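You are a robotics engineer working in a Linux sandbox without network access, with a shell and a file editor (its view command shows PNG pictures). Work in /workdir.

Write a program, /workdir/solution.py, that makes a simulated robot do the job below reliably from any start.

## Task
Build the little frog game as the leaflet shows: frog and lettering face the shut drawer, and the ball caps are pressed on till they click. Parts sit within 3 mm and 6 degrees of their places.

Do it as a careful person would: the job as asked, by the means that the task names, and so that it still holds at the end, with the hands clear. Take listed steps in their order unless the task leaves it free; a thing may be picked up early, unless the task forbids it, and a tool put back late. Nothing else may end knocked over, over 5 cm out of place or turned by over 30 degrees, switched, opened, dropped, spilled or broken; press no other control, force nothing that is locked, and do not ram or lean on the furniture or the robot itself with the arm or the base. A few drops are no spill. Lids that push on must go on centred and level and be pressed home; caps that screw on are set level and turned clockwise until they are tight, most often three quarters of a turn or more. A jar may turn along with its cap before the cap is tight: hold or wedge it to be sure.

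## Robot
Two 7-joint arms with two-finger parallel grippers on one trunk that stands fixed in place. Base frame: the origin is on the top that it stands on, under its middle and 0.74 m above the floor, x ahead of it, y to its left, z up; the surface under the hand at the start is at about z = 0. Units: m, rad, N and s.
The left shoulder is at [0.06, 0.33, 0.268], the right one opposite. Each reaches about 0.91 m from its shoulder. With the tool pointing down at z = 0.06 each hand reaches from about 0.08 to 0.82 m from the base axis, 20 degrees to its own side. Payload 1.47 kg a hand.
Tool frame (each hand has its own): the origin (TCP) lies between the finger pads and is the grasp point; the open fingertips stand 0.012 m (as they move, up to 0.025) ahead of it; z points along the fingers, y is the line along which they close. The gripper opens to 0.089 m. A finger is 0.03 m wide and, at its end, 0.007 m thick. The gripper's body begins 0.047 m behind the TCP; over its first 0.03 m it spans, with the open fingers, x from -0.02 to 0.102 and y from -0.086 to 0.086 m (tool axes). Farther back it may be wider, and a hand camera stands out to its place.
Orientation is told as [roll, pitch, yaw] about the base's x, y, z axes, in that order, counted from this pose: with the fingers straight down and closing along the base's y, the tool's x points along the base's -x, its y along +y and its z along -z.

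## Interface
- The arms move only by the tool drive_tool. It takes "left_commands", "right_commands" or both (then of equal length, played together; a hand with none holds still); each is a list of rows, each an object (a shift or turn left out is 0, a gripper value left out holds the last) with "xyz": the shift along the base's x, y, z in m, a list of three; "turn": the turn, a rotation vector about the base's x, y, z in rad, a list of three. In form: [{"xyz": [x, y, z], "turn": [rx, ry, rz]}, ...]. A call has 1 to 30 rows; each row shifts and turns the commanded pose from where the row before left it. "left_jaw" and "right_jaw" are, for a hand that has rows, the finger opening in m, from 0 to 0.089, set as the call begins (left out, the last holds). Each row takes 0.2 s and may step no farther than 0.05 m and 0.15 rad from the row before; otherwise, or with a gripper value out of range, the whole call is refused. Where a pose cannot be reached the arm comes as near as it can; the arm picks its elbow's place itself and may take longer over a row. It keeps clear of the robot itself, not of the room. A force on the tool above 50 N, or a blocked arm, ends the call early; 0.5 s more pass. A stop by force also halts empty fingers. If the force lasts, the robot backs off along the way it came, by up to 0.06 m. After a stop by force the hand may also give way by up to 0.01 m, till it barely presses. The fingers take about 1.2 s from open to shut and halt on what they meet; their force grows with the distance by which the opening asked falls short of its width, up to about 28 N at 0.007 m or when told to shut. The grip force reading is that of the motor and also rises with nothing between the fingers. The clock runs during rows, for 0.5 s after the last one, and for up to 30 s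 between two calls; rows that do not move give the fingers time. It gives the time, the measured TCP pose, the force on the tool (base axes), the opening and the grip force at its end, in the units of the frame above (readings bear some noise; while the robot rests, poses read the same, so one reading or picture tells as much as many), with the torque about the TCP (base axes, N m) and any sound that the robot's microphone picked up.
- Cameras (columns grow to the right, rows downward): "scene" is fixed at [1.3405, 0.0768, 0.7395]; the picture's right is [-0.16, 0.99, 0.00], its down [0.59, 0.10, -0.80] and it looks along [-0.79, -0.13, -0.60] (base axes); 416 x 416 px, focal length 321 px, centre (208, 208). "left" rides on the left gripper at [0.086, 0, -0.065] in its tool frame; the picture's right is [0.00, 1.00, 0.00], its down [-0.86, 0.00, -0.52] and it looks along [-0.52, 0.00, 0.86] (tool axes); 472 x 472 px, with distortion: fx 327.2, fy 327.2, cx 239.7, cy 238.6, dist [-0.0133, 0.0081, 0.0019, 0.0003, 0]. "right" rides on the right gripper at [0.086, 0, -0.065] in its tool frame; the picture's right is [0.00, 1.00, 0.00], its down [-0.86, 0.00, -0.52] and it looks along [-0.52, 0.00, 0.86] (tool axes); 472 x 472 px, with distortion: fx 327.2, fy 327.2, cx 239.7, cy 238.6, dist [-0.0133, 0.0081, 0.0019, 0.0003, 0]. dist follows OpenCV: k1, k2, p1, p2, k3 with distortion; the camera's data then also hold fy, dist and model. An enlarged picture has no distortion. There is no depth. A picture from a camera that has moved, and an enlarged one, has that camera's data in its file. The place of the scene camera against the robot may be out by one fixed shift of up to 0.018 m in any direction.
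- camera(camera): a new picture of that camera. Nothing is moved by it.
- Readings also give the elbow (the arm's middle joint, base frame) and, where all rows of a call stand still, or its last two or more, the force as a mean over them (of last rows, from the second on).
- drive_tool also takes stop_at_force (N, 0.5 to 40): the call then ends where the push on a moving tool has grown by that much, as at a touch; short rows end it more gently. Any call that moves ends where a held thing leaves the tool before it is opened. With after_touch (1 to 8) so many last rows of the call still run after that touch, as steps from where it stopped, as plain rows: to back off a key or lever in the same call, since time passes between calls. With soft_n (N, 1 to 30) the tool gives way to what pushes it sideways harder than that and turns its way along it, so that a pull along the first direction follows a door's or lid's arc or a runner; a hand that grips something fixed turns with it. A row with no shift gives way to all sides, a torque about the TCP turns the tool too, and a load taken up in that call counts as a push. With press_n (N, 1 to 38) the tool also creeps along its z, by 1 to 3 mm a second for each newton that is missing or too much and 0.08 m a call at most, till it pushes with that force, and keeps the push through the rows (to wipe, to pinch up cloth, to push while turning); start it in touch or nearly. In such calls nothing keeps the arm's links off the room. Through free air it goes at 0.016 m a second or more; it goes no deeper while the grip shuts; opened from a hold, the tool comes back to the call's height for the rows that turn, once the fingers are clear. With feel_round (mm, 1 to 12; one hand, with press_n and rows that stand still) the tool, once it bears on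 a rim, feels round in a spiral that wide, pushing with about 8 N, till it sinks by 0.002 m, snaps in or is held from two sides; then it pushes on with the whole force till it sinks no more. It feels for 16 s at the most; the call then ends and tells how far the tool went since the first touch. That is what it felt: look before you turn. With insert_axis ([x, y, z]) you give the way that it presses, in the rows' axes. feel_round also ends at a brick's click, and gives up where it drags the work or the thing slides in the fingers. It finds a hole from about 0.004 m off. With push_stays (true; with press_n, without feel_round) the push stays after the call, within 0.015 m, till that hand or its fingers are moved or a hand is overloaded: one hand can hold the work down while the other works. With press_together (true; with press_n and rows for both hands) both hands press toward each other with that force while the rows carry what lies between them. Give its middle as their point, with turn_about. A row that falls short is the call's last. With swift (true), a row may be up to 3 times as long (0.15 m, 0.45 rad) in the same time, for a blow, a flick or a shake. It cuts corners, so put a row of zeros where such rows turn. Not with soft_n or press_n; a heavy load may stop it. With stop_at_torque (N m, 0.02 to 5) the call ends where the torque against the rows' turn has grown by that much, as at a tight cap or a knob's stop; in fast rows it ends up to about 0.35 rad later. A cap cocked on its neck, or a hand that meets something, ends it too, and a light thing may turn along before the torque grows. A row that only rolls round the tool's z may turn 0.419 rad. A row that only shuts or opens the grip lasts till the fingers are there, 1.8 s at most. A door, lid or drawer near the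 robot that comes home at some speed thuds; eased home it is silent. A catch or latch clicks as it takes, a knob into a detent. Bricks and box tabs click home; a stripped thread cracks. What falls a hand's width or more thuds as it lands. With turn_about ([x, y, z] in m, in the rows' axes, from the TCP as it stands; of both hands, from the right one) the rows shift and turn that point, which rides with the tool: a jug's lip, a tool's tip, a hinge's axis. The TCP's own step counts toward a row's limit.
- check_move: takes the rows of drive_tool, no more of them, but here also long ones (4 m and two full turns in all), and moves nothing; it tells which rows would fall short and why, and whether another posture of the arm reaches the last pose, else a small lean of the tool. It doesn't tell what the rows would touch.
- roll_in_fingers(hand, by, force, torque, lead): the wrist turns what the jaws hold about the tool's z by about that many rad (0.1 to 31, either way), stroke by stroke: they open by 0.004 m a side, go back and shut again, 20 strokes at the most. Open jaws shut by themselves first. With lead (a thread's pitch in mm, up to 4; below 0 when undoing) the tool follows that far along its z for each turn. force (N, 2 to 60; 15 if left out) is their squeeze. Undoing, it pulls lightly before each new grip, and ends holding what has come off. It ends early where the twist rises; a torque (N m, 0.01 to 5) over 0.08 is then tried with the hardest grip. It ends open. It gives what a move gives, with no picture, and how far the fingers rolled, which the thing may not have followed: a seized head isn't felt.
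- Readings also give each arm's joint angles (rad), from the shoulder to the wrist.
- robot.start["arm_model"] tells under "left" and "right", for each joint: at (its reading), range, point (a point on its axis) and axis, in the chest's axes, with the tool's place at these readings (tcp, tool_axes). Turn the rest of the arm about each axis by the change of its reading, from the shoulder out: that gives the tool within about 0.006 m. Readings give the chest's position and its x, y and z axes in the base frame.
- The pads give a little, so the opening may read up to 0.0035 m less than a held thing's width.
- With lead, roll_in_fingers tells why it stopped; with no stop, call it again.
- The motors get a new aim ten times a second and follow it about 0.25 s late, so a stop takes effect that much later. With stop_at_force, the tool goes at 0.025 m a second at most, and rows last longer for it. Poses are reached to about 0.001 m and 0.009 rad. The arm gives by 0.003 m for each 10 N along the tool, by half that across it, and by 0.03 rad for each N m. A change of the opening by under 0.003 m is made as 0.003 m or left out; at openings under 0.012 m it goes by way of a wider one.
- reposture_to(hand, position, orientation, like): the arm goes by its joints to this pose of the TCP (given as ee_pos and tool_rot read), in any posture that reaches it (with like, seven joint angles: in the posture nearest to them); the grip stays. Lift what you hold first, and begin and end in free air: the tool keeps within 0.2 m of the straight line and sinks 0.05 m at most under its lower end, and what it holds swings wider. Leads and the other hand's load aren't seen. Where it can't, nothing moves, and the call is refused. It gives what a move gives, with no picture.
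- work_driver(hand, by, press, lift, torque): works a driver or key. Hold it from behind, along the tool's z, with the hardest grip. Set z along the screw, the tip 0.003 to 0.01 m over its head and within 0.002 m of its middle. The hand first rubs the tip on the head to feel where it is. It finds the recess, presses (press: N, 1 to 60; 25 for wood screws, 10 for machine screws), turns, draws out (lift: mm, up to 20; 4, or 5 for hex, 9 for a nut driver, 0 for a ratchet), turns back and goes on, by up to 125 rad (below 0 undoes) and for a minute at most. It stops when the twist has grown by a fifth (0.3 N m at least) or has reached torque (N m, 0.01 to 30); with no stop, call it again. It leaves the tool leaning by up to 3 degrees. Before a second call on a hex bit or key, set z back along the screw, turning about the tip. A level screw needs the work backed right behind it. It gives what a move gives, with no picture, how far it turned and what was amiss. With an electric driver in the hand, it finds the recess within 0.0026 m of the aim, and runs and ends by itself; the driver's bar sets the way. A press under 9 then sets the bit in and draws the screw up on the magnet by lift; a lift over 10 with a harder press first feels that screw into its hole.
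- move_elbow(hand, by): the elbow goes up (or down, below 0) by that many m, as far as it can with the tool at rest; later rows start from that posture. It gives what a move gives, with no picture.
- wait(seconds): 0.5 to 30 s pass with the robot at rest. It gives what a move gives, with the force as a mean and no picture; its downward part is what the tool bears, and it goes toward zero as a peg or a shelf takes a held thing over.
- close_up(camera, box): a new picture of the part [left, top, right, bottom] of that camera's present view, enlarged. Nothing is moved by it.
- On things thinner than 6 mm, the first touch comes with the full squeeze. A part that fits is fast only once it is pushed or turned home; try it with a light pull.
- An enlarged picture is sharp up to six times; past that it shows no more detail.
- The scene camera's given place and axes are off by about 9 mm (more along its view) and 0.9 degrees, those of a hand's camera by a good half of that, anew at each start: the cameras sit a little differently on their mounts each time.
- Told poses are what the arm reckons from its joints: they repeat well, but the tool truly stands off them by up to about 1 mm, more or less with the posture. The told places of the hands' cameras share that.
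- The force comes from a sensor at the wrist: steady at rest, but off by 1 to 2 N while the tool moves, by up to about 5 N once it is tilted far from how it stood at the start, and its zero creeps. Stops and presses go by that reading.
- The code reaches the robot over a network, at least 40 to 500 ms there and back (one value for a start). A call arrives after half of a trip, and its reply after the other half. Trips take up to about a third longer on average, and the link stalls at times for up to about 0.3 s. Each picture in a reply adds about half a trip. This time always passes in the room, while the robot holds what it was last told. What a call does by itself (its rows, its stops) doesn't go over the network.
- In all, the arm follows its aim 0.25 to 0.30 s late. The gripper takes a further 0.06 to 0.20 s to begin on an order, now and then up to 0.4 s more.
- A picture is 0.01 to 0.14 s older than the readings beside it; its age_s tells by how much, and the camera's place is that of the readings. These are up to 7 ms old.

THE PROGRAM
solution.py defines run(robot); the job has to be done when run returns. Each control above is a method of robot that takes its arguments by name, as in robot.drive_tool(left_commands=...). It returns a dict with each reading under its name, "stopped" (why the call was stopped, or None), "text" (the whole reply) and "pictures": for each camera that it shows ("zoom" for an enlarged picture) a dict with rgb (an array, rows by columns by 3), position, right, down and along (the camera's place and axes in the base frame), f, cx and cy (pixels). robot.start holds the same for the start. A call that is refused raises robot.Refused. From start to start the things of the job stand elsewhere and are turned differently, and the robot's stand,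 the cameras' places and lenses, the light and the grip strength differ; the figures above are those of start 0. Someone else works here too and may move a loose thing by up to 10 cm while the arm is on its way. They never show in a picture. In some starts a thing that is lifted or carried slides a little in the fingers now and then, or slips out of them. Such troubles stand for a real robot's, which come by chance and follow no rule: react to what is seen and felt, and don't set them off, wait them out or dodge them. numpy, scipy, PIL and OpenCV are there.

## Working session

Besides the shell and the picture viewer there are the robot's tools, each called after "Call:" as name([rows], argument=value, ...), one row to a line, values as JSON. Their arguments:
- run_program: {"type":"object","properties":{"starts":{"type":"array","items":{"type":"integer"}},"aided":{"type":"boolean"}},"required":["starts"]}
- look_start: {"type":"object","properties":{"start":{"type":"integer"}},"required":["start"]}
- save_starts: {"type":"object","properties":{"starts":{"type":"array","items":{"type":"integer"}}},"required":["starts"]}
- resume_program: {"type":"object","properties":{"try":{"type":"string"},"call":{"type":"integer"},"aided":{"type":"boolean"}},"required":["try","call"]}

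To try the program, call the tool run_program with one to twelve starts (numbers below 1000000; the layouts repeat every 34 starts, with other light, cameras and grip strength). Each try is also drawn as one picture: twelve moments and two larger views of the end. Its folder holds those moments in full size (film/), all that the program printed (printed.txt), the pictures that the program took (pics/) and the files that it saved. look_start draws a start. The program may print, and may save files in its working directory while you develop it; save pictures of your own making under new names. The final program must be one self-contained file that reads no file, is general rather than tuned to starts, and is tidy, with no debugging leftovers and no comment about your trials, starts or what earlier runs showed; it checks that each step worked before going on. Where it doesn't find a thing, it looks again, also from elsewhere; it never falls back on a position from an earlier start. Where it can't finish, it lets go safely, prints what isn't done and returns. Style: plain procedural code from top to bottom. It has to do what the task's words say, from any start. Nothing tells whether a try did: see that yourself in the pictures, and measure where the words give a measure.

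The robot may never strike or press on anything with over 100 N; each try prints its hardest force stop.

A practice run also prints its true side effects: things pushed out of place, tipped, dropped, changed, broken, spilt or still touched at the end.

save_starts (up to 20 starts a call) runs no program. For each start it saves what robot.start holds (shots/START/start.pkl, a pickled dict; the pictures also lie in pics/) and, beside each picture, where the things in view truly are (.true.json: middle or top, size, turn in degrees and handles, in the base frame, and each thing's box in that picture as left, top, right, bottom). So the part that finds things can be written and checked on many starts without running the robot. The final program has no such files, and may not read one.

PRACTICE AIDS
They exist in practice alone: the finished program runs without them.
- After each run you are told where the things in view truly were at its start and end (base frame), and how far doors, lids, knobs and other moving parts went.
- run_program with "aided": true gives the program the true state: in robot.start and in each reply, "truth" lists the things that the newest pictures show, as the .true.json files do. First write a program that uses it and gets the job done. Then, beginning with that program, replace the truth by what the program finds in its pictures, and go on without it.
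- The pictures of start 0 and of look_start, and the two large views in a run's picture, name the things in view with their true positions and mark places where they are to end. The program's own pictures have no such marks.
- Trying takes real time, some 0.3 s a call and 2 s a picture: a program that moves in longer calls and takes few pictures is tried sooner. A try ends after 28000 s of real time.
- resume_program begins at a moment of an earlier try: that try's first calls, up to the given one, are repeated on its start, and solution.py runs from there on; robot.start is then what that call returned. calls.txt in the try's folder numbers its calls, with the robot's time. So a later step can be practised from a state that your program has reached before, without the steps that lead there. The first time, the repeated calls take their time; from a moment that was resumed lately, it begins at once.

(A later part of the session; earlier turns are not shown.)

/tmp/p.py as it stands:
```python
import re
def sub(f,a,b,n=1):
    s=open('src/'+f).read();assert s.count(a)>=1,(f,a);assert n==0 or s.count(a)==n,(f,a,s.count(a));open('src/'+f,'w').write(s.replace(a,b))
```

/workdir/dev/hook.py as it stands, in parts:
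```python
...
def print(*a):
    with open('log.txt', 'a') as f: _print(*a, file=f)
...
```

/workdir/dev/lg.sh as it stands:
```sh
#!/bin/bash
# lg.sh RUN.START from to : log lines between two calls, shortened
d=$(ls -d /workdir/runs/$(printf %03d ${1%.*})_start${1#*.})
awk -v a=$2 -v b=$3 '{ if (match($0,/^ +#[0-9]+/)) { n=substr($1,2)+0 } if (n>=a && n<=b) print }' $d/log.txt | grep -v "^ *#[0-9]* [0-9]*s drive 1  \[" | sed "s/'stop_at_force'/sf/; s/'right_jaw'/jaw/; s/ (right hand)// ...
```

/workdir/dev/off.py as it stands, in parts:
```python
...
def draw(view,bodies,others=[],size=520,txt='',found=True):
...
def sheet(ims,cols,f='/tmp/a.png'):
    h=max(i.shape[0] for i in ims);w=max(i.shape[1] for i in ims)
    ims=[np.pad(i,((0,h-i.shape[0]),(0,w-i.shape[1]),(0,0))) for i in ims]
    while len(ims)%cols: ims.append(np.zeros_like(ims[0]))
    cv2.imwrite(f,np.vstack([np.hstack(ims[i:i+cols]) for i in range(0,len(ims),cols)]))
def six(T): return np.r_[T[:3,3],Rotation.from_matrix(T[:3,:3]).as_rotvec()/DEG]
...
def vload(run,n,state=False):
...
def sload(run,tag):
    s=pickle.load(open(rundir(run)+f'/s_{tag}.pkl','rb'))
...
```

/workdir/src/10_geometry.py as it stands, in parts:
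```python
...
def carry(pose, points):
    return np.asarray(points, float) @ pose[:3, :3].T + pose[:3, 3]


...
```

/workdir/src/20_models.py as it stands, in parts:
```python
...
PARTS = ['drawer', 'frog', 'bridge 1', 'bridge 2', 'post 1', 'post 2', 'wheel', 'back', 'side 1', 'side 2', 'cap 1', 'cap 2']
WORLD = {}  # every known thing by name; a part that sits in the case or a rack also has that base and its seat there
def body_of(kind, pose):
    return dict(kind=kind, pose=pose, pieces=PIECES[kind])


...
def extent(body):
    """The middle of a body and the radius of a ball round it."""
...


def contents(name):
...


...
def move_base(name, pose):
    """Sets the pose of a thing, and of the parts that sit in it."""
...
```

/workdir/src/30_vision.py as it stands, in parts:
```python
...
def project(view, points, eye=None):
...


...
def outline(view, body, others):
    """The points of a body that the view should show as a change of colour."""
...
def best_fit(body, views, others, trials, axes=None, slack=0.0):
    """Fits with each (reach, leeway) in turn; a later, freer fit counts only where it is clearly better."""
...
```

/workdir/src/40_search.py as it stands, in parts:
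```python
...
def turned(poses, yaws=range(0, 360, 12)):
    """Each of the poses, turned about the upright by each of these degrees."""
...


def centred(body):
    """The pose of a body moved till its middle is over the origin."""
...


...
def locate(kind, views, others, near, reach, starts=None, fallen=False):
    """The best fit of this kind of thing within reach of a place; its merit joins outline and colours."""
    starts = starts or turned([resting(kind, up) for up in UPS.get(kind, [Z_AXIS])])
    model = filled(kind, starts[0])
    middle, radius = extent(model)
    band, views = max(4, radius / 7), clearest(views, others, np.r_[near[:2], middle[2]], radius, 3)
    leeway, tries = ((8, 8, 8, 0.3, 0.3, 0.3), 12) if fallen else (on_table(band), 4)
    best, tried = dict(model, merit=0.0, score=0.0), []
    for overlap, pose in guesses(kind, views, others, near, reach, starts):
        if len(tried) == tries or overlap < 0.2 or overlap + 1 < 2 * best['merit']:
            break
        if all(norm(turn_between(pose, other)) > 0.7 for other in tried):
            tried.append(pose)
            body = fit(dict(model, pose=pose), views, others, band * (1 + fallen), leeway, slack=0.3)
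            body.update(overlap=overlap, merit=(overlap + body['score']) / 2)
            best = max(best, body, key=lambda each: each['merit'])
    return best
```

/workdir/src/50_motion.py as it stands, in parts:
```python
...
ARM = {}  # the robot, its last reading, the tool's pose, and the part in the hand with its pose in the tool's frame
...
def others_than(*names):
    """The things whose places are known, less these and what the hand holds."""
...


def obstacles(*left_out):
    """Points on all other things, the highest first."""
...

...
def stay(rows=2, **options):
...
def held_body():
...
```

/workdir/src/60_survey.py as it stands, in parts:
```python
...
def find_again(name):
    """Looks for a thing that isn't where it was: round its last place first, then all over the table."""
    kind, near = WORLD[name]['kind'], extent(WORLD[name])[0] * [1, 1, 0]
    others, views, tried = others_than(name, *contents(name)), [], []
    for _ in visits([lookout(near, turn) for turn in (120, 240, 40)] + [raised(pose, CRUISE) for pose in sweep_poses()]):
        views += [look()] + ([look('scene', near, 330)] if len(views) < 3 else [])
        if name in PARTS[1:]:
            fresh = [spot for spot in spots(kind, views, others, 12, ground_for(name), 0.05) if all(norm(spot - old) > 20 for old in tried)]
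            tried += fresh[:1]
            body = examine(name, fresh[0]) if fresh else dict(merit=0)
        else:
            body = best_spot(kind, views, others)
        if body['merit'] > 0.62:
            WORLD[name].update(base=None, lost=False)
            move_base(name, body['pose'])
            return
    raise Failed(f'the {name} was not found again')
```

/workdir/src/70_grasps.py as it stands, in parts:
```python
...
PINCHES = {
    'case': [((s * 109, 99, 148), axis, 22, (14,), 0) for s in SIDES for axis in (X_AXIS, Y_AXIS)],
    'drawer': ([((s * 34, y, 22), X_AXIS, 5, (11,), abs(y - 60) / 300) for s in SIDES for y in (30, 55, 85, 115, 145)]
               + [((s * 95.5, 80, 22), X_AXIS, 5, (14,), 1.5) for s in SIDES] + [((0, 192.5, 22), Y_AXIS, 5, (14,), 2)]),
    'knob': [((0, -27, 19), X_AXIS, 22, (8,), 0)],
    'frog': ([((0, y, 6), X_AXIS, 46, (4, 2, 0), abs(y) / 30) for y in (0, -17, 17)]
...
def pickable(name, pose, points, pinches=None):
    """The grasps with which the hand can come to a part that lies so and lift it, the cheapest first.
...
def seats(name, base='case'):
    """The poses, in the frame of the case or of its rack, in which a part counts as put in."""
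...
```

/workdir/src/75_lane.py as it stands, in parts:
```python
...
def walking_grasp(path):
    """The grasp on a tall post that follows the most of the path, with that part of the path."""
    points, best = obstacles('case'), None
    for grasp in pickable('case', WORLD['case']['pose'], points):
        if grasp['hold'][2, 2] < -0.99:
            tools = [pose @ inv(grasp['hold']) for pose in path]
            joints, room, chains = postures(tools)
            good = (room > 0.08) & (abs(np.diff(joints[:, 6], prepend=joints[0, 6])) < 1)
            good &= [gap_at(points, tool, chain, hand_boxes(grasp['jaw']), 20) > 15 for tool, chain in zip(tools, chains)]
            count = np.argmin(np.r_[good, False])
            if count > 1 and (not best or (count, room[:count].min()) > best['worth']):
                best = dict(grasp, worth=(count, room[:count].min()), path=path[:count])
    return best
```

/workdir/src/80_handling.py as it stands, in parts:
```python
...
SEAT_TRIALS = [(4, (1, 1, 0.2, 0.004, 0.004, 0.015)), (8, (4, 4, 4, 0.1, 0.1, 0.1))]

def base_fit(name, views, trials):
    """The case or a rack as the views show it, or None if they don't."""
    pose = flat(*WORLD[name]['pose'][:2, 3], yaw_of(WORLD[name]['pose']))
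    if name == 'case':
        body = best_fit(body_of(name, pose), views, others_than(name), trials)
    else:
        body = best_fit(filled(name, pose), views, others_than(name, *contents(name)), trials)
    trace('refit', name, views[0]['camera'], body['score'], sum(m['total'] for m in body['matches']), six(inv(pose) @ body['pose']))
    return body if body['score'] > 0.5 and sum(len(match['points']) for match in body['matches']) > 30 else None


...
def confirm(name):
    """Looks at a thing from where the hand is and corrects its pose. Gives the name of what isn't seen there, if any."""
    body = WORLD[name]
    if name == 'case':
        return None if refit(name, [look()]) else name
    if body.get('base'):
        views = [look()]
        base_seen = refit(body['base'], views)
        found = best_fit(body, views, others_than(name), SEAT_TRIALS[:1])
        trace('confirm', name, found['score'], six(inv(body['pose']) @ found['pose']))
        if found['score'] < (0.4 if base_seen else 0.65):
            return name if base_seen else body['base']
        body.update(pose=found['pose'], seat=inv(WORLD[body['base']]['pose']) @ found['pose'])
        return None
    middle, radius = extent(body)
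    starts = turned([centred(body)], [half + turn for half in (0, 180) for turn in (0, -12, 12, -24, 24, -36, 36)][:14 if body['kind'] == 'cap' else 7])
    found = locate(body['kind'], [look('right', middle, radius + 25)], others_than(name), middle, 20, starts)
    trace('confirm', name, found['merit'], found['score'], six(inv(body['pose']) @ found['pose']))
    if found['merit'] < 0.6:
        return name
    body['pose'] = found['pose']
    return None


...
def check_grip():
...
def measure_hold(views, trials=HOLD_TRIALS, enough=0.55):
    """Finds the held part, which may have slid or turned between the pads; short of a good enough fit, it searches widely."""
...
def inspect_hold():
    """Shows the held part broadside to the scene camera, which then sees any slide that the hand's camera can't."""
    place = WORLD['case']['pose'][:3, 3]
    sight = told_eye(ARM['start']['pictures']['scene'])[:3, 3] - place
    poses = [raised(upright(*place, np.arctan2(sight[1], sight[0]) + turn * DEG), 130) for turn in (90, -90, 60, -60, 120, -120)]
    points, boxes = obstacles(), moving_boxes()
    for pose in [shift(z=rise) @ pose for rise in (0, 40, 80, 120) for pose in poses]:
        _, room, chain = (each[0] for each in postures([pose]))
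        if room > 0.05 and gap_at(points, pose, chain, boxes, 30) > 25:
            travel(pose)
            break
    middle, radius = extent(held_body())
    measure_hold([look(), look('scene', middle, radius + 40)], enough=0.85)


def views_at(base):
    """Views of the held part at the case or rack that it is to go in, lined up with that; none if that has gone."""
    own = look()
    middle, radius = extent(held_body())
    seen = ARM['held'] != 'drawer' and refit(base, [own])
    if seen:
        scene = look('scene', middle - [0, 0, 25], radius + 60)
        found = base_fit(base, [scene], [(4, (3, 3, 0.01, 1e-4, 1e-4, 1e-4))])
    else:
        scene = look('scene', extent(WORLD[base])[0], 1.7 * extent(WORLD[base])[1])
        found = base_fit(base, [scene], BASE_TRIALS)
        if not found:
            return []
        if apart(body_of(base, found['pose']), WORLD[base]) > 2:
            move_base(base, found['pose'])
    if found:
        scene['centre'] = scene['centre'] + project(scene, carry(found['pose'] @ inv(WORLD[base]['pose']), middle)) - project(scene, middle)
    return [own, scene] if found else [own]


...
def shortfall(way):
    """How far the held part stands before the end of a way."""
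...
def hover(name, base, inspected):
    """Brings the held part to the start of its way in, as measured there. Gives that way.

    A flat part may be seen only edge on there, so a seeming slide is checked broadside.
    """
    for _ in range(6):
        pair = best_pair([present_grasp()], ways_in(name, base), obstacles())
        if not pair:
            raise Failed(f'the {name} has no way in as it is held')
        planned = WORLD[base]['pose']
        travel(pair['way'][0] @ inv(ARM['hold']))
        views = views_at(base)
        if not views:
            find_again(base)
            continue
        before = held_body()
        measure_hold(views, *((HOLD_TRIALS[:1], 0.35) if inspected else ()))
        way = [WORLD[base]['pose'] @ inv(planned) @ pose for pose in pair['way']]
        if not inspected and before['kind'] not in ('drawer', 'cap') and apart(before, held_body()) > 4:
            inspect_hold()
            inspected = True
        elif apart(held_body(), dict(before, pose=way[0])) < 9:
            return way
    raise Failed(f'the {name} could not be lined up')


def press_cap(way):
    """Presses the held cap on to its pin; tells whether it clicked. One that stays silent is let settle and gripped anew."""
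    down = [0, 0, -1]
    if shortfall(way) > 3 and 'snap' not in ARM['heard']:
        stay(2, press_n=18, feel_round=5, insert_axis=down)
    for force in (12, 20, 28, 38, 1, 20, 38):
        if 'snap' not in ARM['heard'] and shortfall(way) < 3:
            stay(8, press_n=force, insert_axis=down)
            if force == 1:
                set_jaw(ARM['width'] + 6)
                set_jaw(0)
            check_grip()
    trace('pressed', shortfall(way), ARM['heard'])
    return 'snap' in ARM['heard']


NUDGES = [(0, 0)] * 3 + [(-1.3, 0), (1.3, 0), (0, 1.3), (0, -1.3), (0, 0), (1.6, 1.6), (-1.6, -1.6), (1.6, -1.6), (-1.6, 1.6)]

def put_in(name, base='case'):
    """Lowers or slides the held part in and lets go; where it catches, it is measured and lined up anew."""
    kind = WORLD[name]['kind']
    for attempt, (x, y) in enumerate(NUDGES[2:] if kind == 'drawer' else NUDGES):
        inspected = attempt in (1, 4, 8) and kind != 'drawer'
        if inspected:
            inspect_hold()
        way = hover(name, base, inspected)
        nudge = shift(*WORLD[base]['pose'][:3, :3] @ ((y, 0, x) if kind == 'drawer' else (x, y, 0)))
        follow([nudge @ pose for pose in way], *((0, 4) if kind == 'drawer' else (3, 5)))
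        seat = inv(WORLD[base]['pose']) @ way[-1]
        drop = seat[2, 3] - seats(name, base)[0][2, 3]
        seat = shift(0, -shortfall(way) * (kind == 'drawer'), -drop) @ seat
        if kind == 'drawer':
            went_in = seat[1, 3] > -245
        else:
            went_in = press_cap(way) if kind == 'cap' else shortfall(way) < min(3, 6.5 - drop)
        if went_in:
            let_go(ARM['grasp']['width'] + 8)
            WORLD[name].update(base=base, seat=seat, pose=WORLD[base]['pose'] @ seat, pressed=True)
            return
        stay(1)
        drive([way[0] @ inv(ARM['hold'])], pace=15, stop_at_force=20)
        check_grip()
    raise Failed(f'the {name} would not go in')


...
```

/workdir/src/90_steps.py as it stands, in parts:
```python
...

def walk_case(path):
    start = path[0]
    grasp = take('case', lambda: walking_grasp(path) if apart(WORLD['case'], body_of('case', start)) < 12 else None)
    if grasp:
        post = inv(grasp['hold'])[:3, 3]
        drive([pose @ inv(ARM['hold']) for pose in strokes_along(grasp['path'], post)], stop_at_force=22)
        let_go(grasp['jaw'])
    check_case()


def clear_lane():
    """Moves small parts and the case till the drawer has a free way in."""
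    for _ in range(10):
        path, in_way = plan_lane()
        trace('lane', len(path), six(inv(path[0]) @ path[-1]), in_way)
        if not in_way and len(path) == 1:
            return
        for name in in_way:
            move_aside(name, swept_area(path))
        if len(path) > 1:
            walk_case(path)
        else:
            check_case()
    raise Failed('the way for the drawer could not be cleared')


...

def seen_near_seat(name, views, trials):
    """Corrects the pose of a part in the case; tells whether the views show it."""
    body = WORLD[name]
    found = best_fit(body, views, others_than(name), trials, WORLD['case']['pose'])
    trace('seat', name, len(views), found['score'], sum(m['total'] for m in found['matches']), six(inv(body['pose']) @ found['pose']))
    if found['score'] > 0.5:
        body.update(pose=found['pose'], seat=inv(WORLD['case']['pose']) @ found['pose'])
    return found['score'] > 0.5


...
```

```bash
cd /workdir; cat > /tmp/e2.py <<'E'
exec(open('/tmp/p.py').read())
sub('80_handling.py','''    starts = turned([centred(body)], [half + turn for half in (0, 180) for turn in (0, -12, 12, -24, 24, -36, 36)][:14 if body['kind'] == 'cap' else 7])
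''','''    ends = turned([centred(body)], (0, 180) if body['kind'] == 'cap' else (0,))  # from afar, a cap's two ends look alike
    starts = turned(ends, (0, -12, 12, -24, 24, -36, 36))
''')
sub('80_handling.py','''def base_fit(name, views, trials):''','''def base_fit(name, views, trials, least=30):''')
sub('80_handling.py','''for match in body['matches']) > 30 else None''','''for match in body['matches']) > least else None''')
sub('80_handling.py','''    """The case or a rack as the views show it, or None if they don't."""''','''    """The case or a rack as the views show it, or None if they don't show that many points of its outline."""''')
sub('80_handling.py','''[(4, (3, 3, 0.01, 1e-4, 1e-4, 1e-4))])''','''[(4, (2, 2, 0.01, 1e-4, 1e-4, 1e-4))], 8)''')
sub('80_handling.py','''    return [own, scene] if found else [own]''','''    return [own, scene]''')
sub('80_handling.py','''    """Shows the held part broadside to the scene camera, which then sees any slide that the hand's camera can't."""
''','''    """Shows the held part to the scene camera, which then sees any slide that the hand's camera can't.

    A cap is shown between the fingers, since they hide it from the side; all else is shown broadside.
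    """
    turns = (30, -30, 0, 150, -150) if WORLD[ARM['held']]['kind'] == 'cap' else (90, -90, 60, -60, 120, -120)
''')
sub('80_handling.py','''for turn in (90, -90, 60, -60, 120, -120)]
    points''','''for turn in turns]
    points''')
sub('80_handling.py','''    A flat part may be seen only edge on there, so a seeming slide is checked broadside.''','''    The cameras may see the part badly there, so a seeming slide is checked in the open.''')
sub('80_handling.py','''before['kind'] not in ('drawer', 'cap') and''','''name != 'drawer' and''')
s=open('src/80_handling.py').read()
a=s.index('def press_cap');b=s.index('NUDGES = ')
s=s[:a]+'''def press_cap(way, may_feel):
    """Presses the held cap on to its pin, for which it may first feel round; tells whether it clicked."""
    down = [0, 0, -1]
    if may_feel and 3 < shortfall(way) < 12 and 'snap' not in ARM['heard']:
        stay(2, press_n=18, feel_round=5, insert_axis=down)
    for force in (12, 20, 28, 38):
        if 'snap' not in ARM['heard'] and abs(shortfall(way)) < 3.5 and norm((way[-1] - held_body()['pose'])[:2, 3]) < 7:
            stay(8, press_n=force, insert_axis=down)
            check_grip()
    trace('pressed', shortfall(way), ARM['heard'])
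    return 'snap' in ARM['heard']


'''+s[b:]
s=s.replace("press_cap(way) if","press_cap(way, attempt > 0) if")
open('src/80_handling.py','w').write(s)
E
python /tmp/e2.py; cat > /tmp/r4.py <<'E'
exec(open('dev/off.py').read())
def trace(*a): print('  *',*a)
v=vload('34.13',109,True)
look=lambda *a: v
print(six(WORLD['cap 2']['pose']));confirm('cap 2');print(six(WORLD['cap 2']['pose']))
v1=vload('34.18',125,True);v2=vload('34.18',126,True);v1['screens']=v1['screens']
vs=iter([v1,v2]);look=lambda *a: next(vs)
measure_hold(views_at('case'))
E
python /tmp/r4.py
```

```text
[ 762.39 -422.03   12.5    72.86  -66.9    72.86]
  * confirm cap 2 0.9533469502943276 0.9562043795620438 [   0.01   -0.27   30.31 -179.     -0.      0.01]
[ 765.24 -452.2    12.5   -64.93  -71.97  -64.93]
  * refit case right 0.7289156626506024 161 [ 0.03  0.02  0.15 -0.06 -0.09  0.  ]
  * refit case scene 0.6470588235294118 12 [-0.49 -0.45 -0.   -0.    0.   -0.  ]
  * hold 2 0.673728813559322 [ 0.76  0.57  0.62 -0.02  0.33  0.04]
```

```bash
cd /workdir; for s in 13 14 16 17 18 20 21; do echo $s; grep "\* seat" runs/034_start$s/log.txt | awk '{n=$3; k=4; if ($4 ~ /^[12]$/ && n!="drawer" && n!="frog" && n!="wheel" && n!="back") {n=n $4; k=5}; printf "%s:%s/%s ", n, $k, $(k+1)} END {print ""}'; done; cat > /tmp/r5.py <<'E'
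exec(open('dev/off.py').read())
for run in ('34.13','34.14','34.16','34.17','34.18','34.20','34.21'):
    vs=[vload(run,n,True) for n in (2,4,6)]
    sload(run,'drawer')
    o=[]
    for name in PARTS[1:]:
        b=body_of(WORLD[name]['kind'],WORLD['case']['pose']@seats(name)[0])
        f=best_fit(b,vs,others_than(name),SEAT_TRIALS,WORLD['case']['pose']);o.append('%s %.2f'%(name,f['score']))
    print(run,*o)
E
python /tmp/r5.py
```

```text
13
drawer:1/0.87 frog:1/0.8 bridge1:1/0.74 bridge2:1/0.8 post1:1/0.89 post2:1/0.91 wheel:1/0.8 back:1/0.95 side1:1/0.95 side2:1/0.95 cap1:1/0.96 cap2:1/0.96 drawer:4/0.93 frog:4/0.77 bridge1:4/0.62 bridge2:4/0.65 post1:4/0.78 post2:4/0.81 wheel:4/0.93 back:4/0.94 side1:4/0.87 side2:4/0.96 cap1:4/0.98 cap2:4/0.97 
14
drawer:1/0.93 frog:1/0.88 bridge1:1/0.78 bridge2:1/0.71 post1:1/0.94 post2:1/0.87 wheel:1/0.9 back:1/0.95 side1:1/0.94 side2:1/0.94 cap1:1/0.96 cap2:1/0.86 drawer:4/0.91 frog:4/0.78 bridge1:4/0.54 bridge2:4/0.48 bridge2:4/0.41 post1:4/0.78 post2:4/0.88 wheel:4/0.91 back:4/0.97 side1:4/0.84 side2:4/0.81 cap1:4/0.97 cap2:4/0.98 bridge2:1/0.58 drawer:4/0.9 frog:4/0.8 bridge1:4/0.54 bridge2:4/0.49 bridge2:4/0.42 post1:4/0.82 post2:4/0.86 wheel:4/0.91 back:4/0.97 side1:4/0.81 side2:4/0.86 cap1:4/0.98 cap2:4/0.98 bridge2:1/0.55 drawer:4/0.92 frog:4/0.84 bridge1:4/0.53 bridge2:4/0.48 bridge2:4/0.43 post1:4/0.79 post2:4/0.87 wheel:4/0.92 back:4/0.97 side1:4/0.84 side2:4/0.85 cap1:4/0.97 cap2:4/0.98 
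16
drawer:1/0.93 frog:1/0.88 bridge1:1/0.76 bridge2:1/0.81 post1:1/0.93 post2:1/0.92 wheel:1/0.81 back:1/0.95 side1:1/0.95 side2:1/0.95 cap1:1/0.96 cap2:1/0.95 drawer:4/0.92 frog:4/0.74 bridge1:4/0.57 bridge2:4/0.54 post1:4/0.76 post2:4/0.79 wheel:4/0.9 back:4/0.96 side1:4/0.77 side2:4/0.91 cap1:4/0.98 cap2:4/0.97 
17
drawer:1/0.94 frog:1/0.9 bridge1:1/0.78 bridge2:1/0.73 post1:1/0.92 post2:1/0.86 wheel:1/0.83 back:1/0.93 side1:1/0.94 side2:1/0.94 cap1:1/0.93 cap2:1/0.89 drawer:4/0.77 frog:4/0.83 bridge1:4/0.54 bridge2:4/0.51 post1:4/0.79 post2:4/0.86 wheel:4/0.89 back:4/0.97 side1:4/0.81 side2:4/0.88 cap1:4/0.98 cap2:4/0.98 
18
drawer:1/0.92 frog:1/0.78 bridge1:1/0.78 bridge2:1/0.78 post1:1/0.95 post2:1/0.9 wheel:1/0.89 back:1/0.94 side1:1/0.95 side2:1/0.95 cap1:1/0.96 cap2:1/0.94 drawer:4/0.97 frog:4/0.78 bridge1:4/0.66 bridge2:4/0.62 post1:4/0.85 post2:4/0.81 wheel:4/0.86 back:4/0.96 side1:4/0.96 side2:4/0.89 cap1:4/0.98 cap2:4/0.98 
20
drawer:1/0.92 frog:1/0.77 bridge1:1/0.77 bridge2:1/0.81 post1:1/0.94 post2:1/0.87 wheel:1/0.87 back:1/0.95 side1:1/0.95 side2:1/0.94 cap1:1/0.96 cap2:1/0.95 drawer:4/0.85 frog:4/0.8 bridge1:4/0.67 bridge2:4/0.61 post1:4/0.69 post2:4/0.87 wheel:4/0.92 back:4/0.94 side1:4/0.87 side2:4/0.96 cap1:4/0.95 cap2:4/0.98 
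21
drawer:1/0.95 frog:1/0.82 bridge1:1/0.86 bridge2:1/0.77 post1:1/0.96 post2:1/0.93 wheel:1/0.77 back:1/0.95 side1:1/0.94 side2:1/0.89 cap1:1/0.94 cap2:1/0.95 drawer:4/0.91 frog:4/0.76 bridge1:4/0.57 bridge2:4/0.61 post1:4/0.84 post2:4/0.86 wheel:4/0.88 back:4/0.89 side1:4/0.82 side2:4/0.83 cap1:4/0.96 cap2:4/0.94 
34.13 frog 0.00 bridge 1 0.00 bridge 2 0.00 post 1 0.20 post 2 0.27 wheel 0.00 back 0.00 side 1 0.00 side 2 0.00 cap 1 0.00 cap 2 0.00
34.14 frog 0.00 bridge 1 0.00 bridge 2 0.00 post 1 0.19 post 2 0.22 wheel 0.00 back 0.00 side 1 0.00 side 2 0.00 cap 1 0.00 cap 2 0.00
34.16 frog 0.09 bridge 1 0.00 bridge 2 0.00 post 1 0.25 post 2 0.21 wheel 0.00 back 0.00 side 1 0.00 side 2 0.00 cap 1 0.00 cap 2 0.00
34.17 frog 0.08 bridge 1 0.00 bridge 2 0.00 post 1 0.12 post 2 0.18 wheel 0.00 back 0.00 side 1 0.00 side 2 0.00 cap 1 0.00 cap 2 0.00
34.18 frog 0.00 bridge 1 0.00 bridge 2 0.00 post 1 0.34 post 2 0.20 wheel 0.00 back 0.00 side 1 0.00 side 2 0.00 cap 1 0.00 cap 2 0.00
34.20 frog 0.11 bridge 1 0.00 bridge 2 0.00 post 1 0.20 post 2 0.18 wheel 0.00 back 0.00 side 1 0.00 side 2 0.00 cap 1 0.00 cap 2 0.00
34.21 frog 0.00 bridge 1 0.00 bridge 2 0.00 post 1 0.17 post 2 0.23 wheel 0.00 back 0.00 side 1 0.00 side 2 0.00 cap 1 0.00 cap 2 0.00
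```

```bash
cd /workdir; dev/lg.sh 34.14 340 368 | grep -E "view|seat bridge|DOUBT"; cat > /tmp/r6.py <<'E'
exec(open('dev/off.py').read())
ims=[];ms=[]
run=sys.argv[1];ns=[int(a) for a in sys.argv[2:]]
vs=[vload(run,n,True) for n in ns]
b=best_fit(WORLD['bridge 2'],vs,others_than('bridge 2'),[(4, (1, 1, 0.2, 0.004, 0.004, 0.015))],WORLD['case']['pose']);print(b['score'])
for v in vs:
    im=draw(v,[b],others_than('bridge 2'),size=944);c=(project(v,extent(b)[0])*944/v['size']).astype(int)
    ims.append(im[max(0,c[1]-180):c[1]+180,max(0,c[0]-180):c[0]+180])
    m=cv2.resize(np.dstack([v['masks']['blue']*255]*3).astype(np.uint8),(944,944));ms.append(m[max(0,c[1]-180):c[1]+180,max(0,c[0]-180):c[0]+180])
sheet(ims+ms,len(vs))
E
```

```text
 #343 view 98 right
 #344 view 99 scene
 #350 view 100 right
 #352 view 101 right
 #354 view 102 right
 #356 view 103 right
 #357 view 104 scene
 * seat bridge 1 4 0.54 473 [-0.9 -0.6 0. -0. 0.1 -0.3]
 * seat bridge 2 4 0.48 390 [-0.6 -1. 0.1 -0.1 -0. 0.2]
 * DOUBT bridge 2
 #360 view 105 right
 #362 view 106 right
 #365 view 107 right
 #366 view 108 scene
 * seat bridge 2 4 0.41 375 [-0.7 -0.4 -0.1 -0.1 0. -0.4]
 #368 view 109 right
```

```bash
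cd /workdir; python /tmp/r6.py 34.14 105 106 107 108
```

```text
0.41578947368421054
```

View /tmp/a.png

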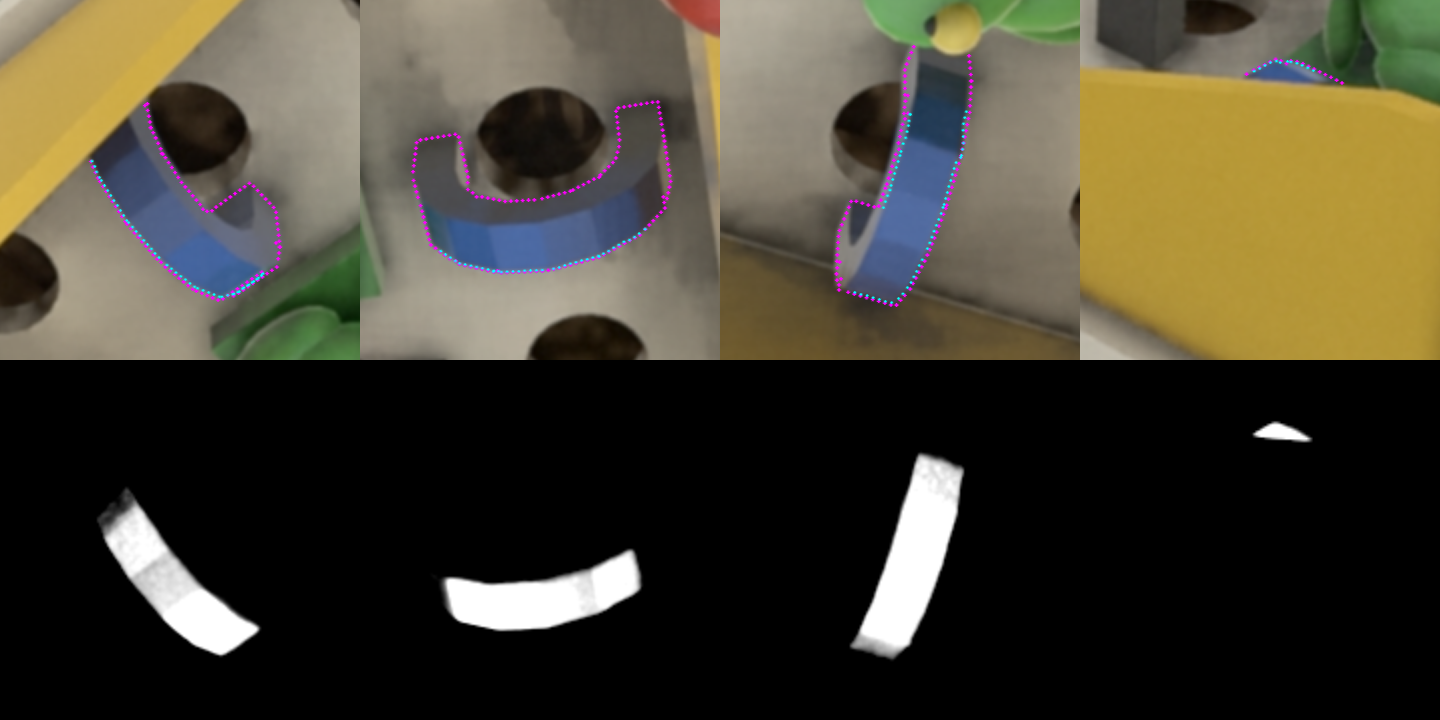

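```bash
cd /workdir; cat > /tmp/e3.py <<'E'
exec(open('/tmp/p.py').read())
sub('90_steps.py','''    if found['score'] > 0.5:
        body.update(pose=found['pose'], seat=inv(WORLD['case']['pose']) @ found['pose'])
    return found['score'] > 0.5
''','''    seen = found['score'] > LEAST_SCORE.get(body['kind'], 0.5)
    if seen:
        body.update(pose=found['pose'], seat=inv(WORLD['case']['pose']) @ found['pose'])
    return seen
''')
sub('90_steps.py','''def seen_near_seat''','''LEAST_SCORE = {'bridge': 0.28}  # seen from above, the glossy sides of a bridge look grey


def seen_near_seat''')
sub('60_survey.py','''    others, views, tried = others_than(name, *contents(name)), [], []
''','''    others, views, tried, best = others_than(name, *contents(name)), [], [], dict(merit=0)
''')
sub('60_survey.py','''        if body['merit'] > 0.62:
            WORLD[name].update(base=None, lost=False)
            move_base(name, body['pose'])
''','''        best = max(best, body, key=lambda each: each['merit'])
        if best['merit'] > (0.62 if len(views) < 7 or kind == 'post' else 0.5):
            WORLD[name].update(base=None, lost=False)
            move_base(name, best['pose'])
''')
sub('75_lane.py','''        if grasp['hold'][2, 2] < -0.99:
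''','''        if grasp['hold'][2, 2] < -0.99 and min(abs(carry(grasp['hold'], pinch[0])[0]) for pinch in PINCHES['case']) < 1:
''')
sub('75_lane.py','''    """The grasp on a tall post that follows the most of the path, with that part of the path."""''','''    """The square grasp on a tall post that follows the most of the path, with that part of the path."""''')
sub('90_steps.py','''    for _ in range(10):
        path, in_way''','''    for _ in range(16):
        path, in_way''')
sub('90_steps.py','''            walk_case(path)
''','''            walk_case(path[:14])
''')
E
python /tmp/e3.py; grep -h -B1 -A0 "\* confirm bridge" runs/034*/log.txt | grep confirm | awk '{printf "%s ", $5}'; echo; for s in 13 14 16 17 18 19 20 21; do awk '/=== STATE/ {p=$3} /\* hold [12]/ {printf "%s:%s ", p, $4}' runs/034_start$s/log.txt; echo; done; cat > /tmp/r7.py <<'E'
exec(open('dev/off.py').read())
sload('34.18','drawer')
for g in pickable('case',WORLD['case']['pose'],obstacles('case')):
    if g['hold'][2,2]<-.99: print(six(inv(g['hold'])),[round(carry(g['hold'], pinch[0])[0]) for pinch in PINCHES['case']])
E
python /tmp/r7.py | head -50
```

```text
0.95 0.93 0.95 0.93 0.95 0.95 0.93 0.84 0.96 0.95 0.95 0.89 0.95 0.96 0.96 0.91 
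drawer:0.81 drawer:0.93 again75:0.78 bridge1:0.66 bridge2:0.7 post1:0.87 post2:0.73 wheel:0.76 back:0.93 side1:0.96 side1:0.9 side1:0.94 side1:0.91 side1:0.94 side1:0.94 side1:0.94 side1:0.91 side1:0.94 side1:0.95 side1:0.94 side1:0.94 side1:0.94 side1:0.94 side1:0.94 side1:0.94 side1:0.94 side2:0.86 side2:0.9 side2:0.84 cap1:0.78 cap2:0.63 cap2:0.83 cap2:0.55 again405:0.82 
again28:0.83 again28:0.82 again28:0.83 frog:0.75 bridge1:0.83 bridge2:0.76 post1:0.87 post2:0.84 wheel:0.82 back:0.91 side1:0.92 side2:0.93 again303:0.62 cap2:0.82 
again30:0.63 again30:0.89 again30:0.88 again30:0.84 again30:0.88 again30:0.85 frog:0.77 bridge1:0.75 bridge2:0.86 post1:0.88 post2:0.86 post2:0.84 post2:0.89 wheel:0.82 back:0.88 back:0.81 back:0.94 side1:0.95 side2:0.95 side2:0.95 side2:0.95 cap1:0.71 cap2:0.83 
drawer:0.78 drawer:0.78 frog:0.73 bridge1:0.73 bridge2:0.62 post1:0.82 post2:0.8 wheel:0.94 back:0.92 side1:0.9 side2:0.92 cap1:0.82 cap1:0.87 cap1:0.7 cap2:0.66 
drawer:0.81 again77:0.83 again112:0.83 again166:0.73 again166:0.95 frog:0.78 bridge1:0.66 bridge2:0.69 post1:0.91 post2:0.89 wheel:0.86 back:0.9 side1:0.95 side1:0.94 side1:0.95 side1:0.94 side1:0.95 side2:0.96 cap1:0.74 cap2:0.7 cap2:0.64 again475:0.81 
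drawer:0.76 drawer:0.91 again68:0.97 frog:0.74 bridge1:0.66 bridge1:0.89 bridge1:0.76 bridge2:0.79 post1:0.88 post2:0.88 post2:0.8 post2:0.89 wheel:0.75 back:0.94 side1:0.81 side1:0.91 side1:0.82 side2:0.8 cap1:0.68 
drawer:0.83 drawer:0.81 again67:0.57 again67:0.79 again67:0.85 again67:0.83 again67:0.84 frog:0.79 bridge1:0.72 bridge2:0.82 post1:0.9 post2:0.82 wheel:0.96 back:0.94 side1:0.96 side2:0.83 cap1:0.66 cap2:0.83 
drawer:0.72 drawer:0.94 frog:0.79 bridge1:0.88 bridge2:0.83 post1:0.87 post2:0.89 wheel:0.85 back:0.97 side1:0.77 side2:0.96 cap1:0.87 cap2:0.74 
[-109.     99.    158.96  127.28  127.28   -0.  ] [0, 0, 0, 0]
[-109.     99.    158.96  127.28 -127.28    0.  ] [0, 0, 0, 0]
[-109.     99.    158.96   -0.   -180.     -0.  ] [0, 0, -218, -218]
[-109.     99.    158.96 -180.     -0.      0.  ] [0, 0, 218, 218]
[ 109.     99.    158.96  127.28 -127.28    0.  ] [0, 0, 0, 0]
[ 109.     99.    158.96   -0.   -180.     -0.  ] [218, 218, 0, 0]
[ 109.     99.    158.96 -180.     -0.      0.  ] [-218, -218, 0, 0]
[-109.     93.    158.96  127.28  127.28   -0.  ] [6, 6, 6, 6]
[-109.    105.    158.96  127.28  127.28   -0.  ] [-6, -6, -6, -6]
[-109.    105.    158.96  127.28 -127.28    0.  ] [6, 6, 6, 6]
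[-109.     93.    158.96  127.28 -127.28    0.  ] [-6, -6, -6, -6]
[-103.     99.    158.96   -0.   -180.     -0.  ] [6, 6, -212, -212]
[-115.     99.    158.96   -0.   -180.     -0.  ] [-6, -6, -224, -224]
[-115.     99.    158.96 -180.     -0.      0.  ] [6, 6, 224, 224]
[-103.     99.    158.96 -180.     -0.      0.  ] [-6, -6, 212, 212]
[ 109.    105.    158.96  127.28 -127.28    0.  ] [6, 6, 6, 6]
[ 109.     93.    158.96  127.28 -127.28    0.  ] [-6, -6, -6, -6]
[ 115.     99.    158.96   -0.   -180.     -0.  ] [224, 224, 6, 6]
[ 103.     99.    158.96   -0.   -180.     -0.  ] [212, 212, -6, -6]
[ 103.     99.    158.96 -180.     -0.      0.  ] [-212, -212, 6, 6]
[ 115.     99.    158.96 -180.     -0.      0.  ] [-224, -224, -6, -6]
[-109.     88.    158.96  127.28  127.28   -0.  ] [11, 11, 11, 11]
[-109.    110.    158.96  127.28  127.28   -0.  ] [-11, -11, -11, -11]
[-109.    110.    158.96  127.28 -127.28    0.  ] [11, 11, 11, 11]
[-109.     88.    158.96  127.28 -127.28    0.  ] [-11, -11, -11, -11]
[ -98.     99.    158.96   -0.   -180.     -0.  ] [11, 11, -207, -207]
[-120.     99.    158.96   -0.   -180.     -0.  ] [-11, -11, -229, -229]
[-120.     99.    158.96 -180.     -0.      0.  ] [11, 11, 229, 229]
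[ -98.     99.    158.96 -180.     -0.      0.  ] [-11, -11, 207, 207]
[ 109.    110.    158.96  127.28 -127.28    0.  ] [11, 11, 11, 11]
[ 109.     88.    158.96  127.28 -127.28    0.  ] [-11, -11, -11, -11]
[ 120.     99.    158.96   -0.   -180.     -0.  ] [229, 229, 11, 11]
[  98.     99.    158.96   -0.   -180.     -0.  ] [207, 207, -11, -11]
[  98.     99.    158.96 -180.     -0.      0.  ] [-207, -207, 11, 11]
[ 120.     99.    158.96 -180.     -0.      0.  ] [-229, -229, -11, -11]
```

```bash
cd /workdir; awk '/=== STATE side1/,/=== STATE side2/' runs/034_start13/log.txt | grep -E "grasp|hold|follow|refit|stop_at_force': 5" | sed "s/'stop_at_force'/sf/; s/the force on the tool.*//; s/  */ /g" | cut -c1-150;  awk '/=== STATE side1/,/=== STATE side2/' runs/034_start18/log.txt | grep -E "grasp|hold|follow" | sed "s/  */ /g" | cut -c1-150
```

```text
 * grasp side 1 0.01 [ 20. 0. 64.7 -0. -180. -0. ] 20
 * refit board rack right 0.97 238 [-0.7 0.2 0.1 0.1 0.1 0. ]
 #221 553s drive 3 {sf: 5} [159.8 53.9 68.6] F [0.5 0.6 0.6] w 19.9 j [0.5 2.1] 
 * refit case right 0.85 54 [-0.2 -0.1 -0. 0. -0. 0. ]
 * refit case scene 0.87 58 [ 0.3 -0.5 -0. 0. 0. -0. ]
 * hold 2 0.96 [-4.9 -0.9 -0.8 -0.4 0.2 -0.1]
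 * hold 2 0.9 [ 0.7 0.1 0.6 -0.2 0. -0.1]
 * refit case right 0.85 61 [ 0. -0.1 -0.1 -0. 0. 0. ]
 * refit case scene 0.89 58 [ 0.3 -0.5 -0. 0. 0. -0. ]
 * hold 2 0.94 [-0.2 0. -0.1 -0.1 0.1 -0. ]
 #237 582s drive 30 {sf: 5} [ 344.9 -204.7 174.5] F [-0.3 -0.3 0.2] w 6.0 j [-0.1 1.4] 
 #238 585s drive 22 {sf: 5} [ 344.6 -204.5 153.8] F [-0.1 0.3 0.1] w 6.0 j [-0.1 1.4] stopped in row 11 (right hand): 
 * follow [ 2.8 -0.1 31.6 0.1 -0. 0.1]
 * hold 2 0.91 [ 0.1 0. 0.4 -0.2 0.1 -0.1]
 * refit case right 0.84 62 [ 0. -0.1 0. 0. -0. -0. ]
 * refit case scene 0.89 58 [ 0.3 -0.4 -0. 0. 0. -0. ]
 * hold 2 0.94 [-0.2 -0.1 -0. -0. 0.2 0. ]
 #249 604s drive 30 {sf: 5} [ 345. -204.4 231.5] F [0.4 0.6 0.1] w 6.0 j [-0.1 1.4] stopped in row 8 (right hand): 
 * follow [ 2.8 -0.9 108.8 -0.2 0. -0.1]
 * refit case right 0.85 57 [-0.2 0.1 0. 0. -0. 0. ]
 * refit case scene 0.92 58 [ 0.4 -0.5 -0. 0. 0. -0. ]
 * hold 2 0.94 [-0.2 -0. 0. -0. -0. -0. ]
 #254 609s drive 30 {sf: 5} [ 346. -205.5 231.6] F [0.6 0.7 0.7] w 6.0 j [-0.1 1.4] stopped in row 9 (right hand): 
 * follow [ 1.6 -1.3 108.9 -0.3 -0.2 0.1]
 * refit case right 0.84 59 [-0.1 -0.2 -0. 0. -0. 0. ]
 * refit case scene 0.89 59 [ 0.6 -0.3 -0. -0. 0. -0. ]
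 * hold 2 0.94 [-0.1 -0. -0.1 0. -0. -0. ]
 #259 619s drive 30 {sf: 5} [ 344.1 -206. 174.8] F [0.5 0.1 0. ] w 6.0 j [-0.1 1.4] 
 #260 621s drive 22 {sf: 5} [ 344.3 -205.4 155.2] F [ 0.6 0.7 -0.1] w 6.0 j [-0.1 1.4] stopped in row 10 (right hand): 
 * follow [ 2.9 -0.9 32.7 0.2 -0.1 0. ]
 * hold 2 0.91 [ 0.7 0.1 0.1 -0.1 -0.2 -0.1]
 * refit case right 0.82 62 [ 0.3 0. -0.1 0. 0. -0. ]
 * refit case scene 0.87 58 [ 0.3 -0.3 -0. 0. 0. -0. ]
 * hold 2 0.94 [-0.2 -0. -0.1 0. 0.3 0. ]
 #271 641s drive 30 {sf: 5} [ 346.4 -203.6 231. ] F [0.5 0.4 0. ] w 6.0 j [-0.1 1.4] stopped in row 10 (right hand): 
 * follow [ 2.8 -1.1 108.5 -0.1 -0.3 -0. ]
 * refit case right 0.82 66 [-0. -0. -0.1 -0. 0. 0. ]
 * refit case scene 0.87 58 [ 0.4 -0.3 -0. -0. 0. -0. ]
 * hold 2 0.95 [-0. -0. -0.1 0. -0.2 -0.1]
 #276 646s drive 30 {sf: 5} [ 344.7 -203.1 230.6] F [-0.3 0.4 1.9] w 6.0 j [-0.1 1.4] stopped in row 9 (right hand): 
 * follow [ 3.4 -1.6 108.1 -0.3 -0.7 0.1]
 * refit case right 0.84 64 [-0.1 -0. -0.1 0. 0. -0. ]
 * refit case scene 0.89 59 [ 0.5 -0.3 -0. 0. 0. -0. ]
 * hold 2 0.94 [-0.1 0. -0. -0. -0.3 -0. ]
 #281 651s drive 30 {sf: 5} [ 346.4 -205.2 230.8] F [0. 0.4 0.9] w 6.0 j [-0.1 1.4] stopped in row 8 (right hand): 
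 * follow [ 2.9 -1.6 108.4 -0.1 -0.2 0.2]
 * refit case right 0.82 63 [ 0. 0.2 -0.1 0. 0. 0. ]
 * refit case scene 0.9 58 [ 0.4 -0.6 -0. 0. 0. -0. ]
 * hold 2 0.94 [-0. -0. -0. -0. -0.3 0. ]
 #286 656s drive 30 {sf: 5} [ 345.5 -204.6 231.2] F [0.3 0.5 0.7] w 6.0 j [-0. 1.4] stopped in row 8 (right hand): 
 * follow [ 2.3 -1.2 108.9 -0.2 -0.2 -0.2]
 * hold 2 0.94 [ 0.7 0.1 -0. -0.1 -0.5 -0. ]
 * refit case right 0.83 64 [-0.1 0. 0. 0. -0. 0. ]
 * refit case scene 0.87 58 [ 0.5 -0.5 -0. 0. 0. -0. ]
 * hold 2 0.94 [-0.3 -0.1 0.1 0. 0.2 0. ]
 #297 673s drive 30 {sf: 5} [ 345.6 -201.4 231.2] F [ 0.9 -0.1 0. ] w 6.0 j [-0. 1.4] stopped in row 9 (right hand): 
 * follow [ 2.8 -1.3 108.7 0.3 -0.1 0. ]
 * refit case right 0.82 66 [ 0.4 -0. -0. 0. 0. -0. ]
 * refit case scene 0.9 58 [ 0.1 -0.6 -0. 0. 0. 0. ]
 * hold 2 0.94 [-0.1 -0. -0.1 0. -0.2 -0. ]
 #302 682s drive 30 {sf: 5} [ 344.6 -206. 171. ] F [ 0.7 0.1 -0.5] w 6.0 j [-0. 1.4] 
 #303 684s drive 21 {sf: 5} [ 344.4 -205.9 155.6] F [ 1.2 1. -1.2] w 6.0 j [-0. 1.4] stopped in row 8 (right hand): 
 * follow [ 2.8 -0.9 33.3 -0.2 0.2 0.1]
 * refit case right 0.84 65 [-0.3 -0.1 -0.1 0. 0. 0. ]
 * refit case scene 0.87 58 [ 0.4 -0.4 -0. 0. 0. -0. ]
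 * hold 2 0.94 [-0.1 0. -0.1 -0. 0.1 0. ]
 #308 693s drive 30 {sf: 5} [ 347.8 -205.1 230.2] F [ 1.5 -0.4 0.1] w 6.0 j [-0. 1.4] stopped in row 9 (right hand): 
 * follow [ 2. -0.9 108. -0. -0.2 -0.4]
 * refit case right 0.84 65 [ 0.2 0.2 -0. 0. -0. -0. ]
 * refit case scene 0.87 58 [ 0.2 -0.6 -0. 0. 0. -0. ]
 * hold 2 0.94 [-0.1 -0. 0. 0. 0. 0. ]
 #313 702s drive 30 {sf: 5} [ 343.1 -204. 175.2] F [0.6 0.2 0.1] w 6.0 j [0. 1.4] 
 #314 707s drive 22 {sf: 5} [ 343.3 -203.5 123.3] F [-0.5 0.6 3. ] w 6.0 j [0. 1.4] 
 * follow [ 2.4 -0.7 1.1 0.6 0.1 -0.1]
 * refit case right 0.93 116 [-0.1 -0.2 0. -0. 0. 0. ]
 * grasp side 1 0.01 [ 20. 0. 64.7 -0. -180. -0. ] 20
 * hold 2 0.95 [-0.1 0.4 -0. -0. -0.1 0.2]
 * follow [-1. 1.2 33.3 0.3 -0.2 0.3]
 * hold 2 0.94 [0.8 0.2 0.3 0. 0.3 0. ]
 * hold 2 0.95 [-0.1 -0.1 -0.4 0. 0. 0. ]
 * follow [-2.1 0.7 33. 0.4 0.1 0.2]
 * hold 2 0.94 [-0.1 0. -0.2 0.1 0. 0. ]
 * follow [-1.4 0.9 31.6 0.3 0.2 -0.1]
 * hold 2 0.95 [-0.1 0. -0.1 -0. 0.2 -0. ]
 * follow [-1.1 -0.2 0.6 -0.2 0.1 0.2]
```

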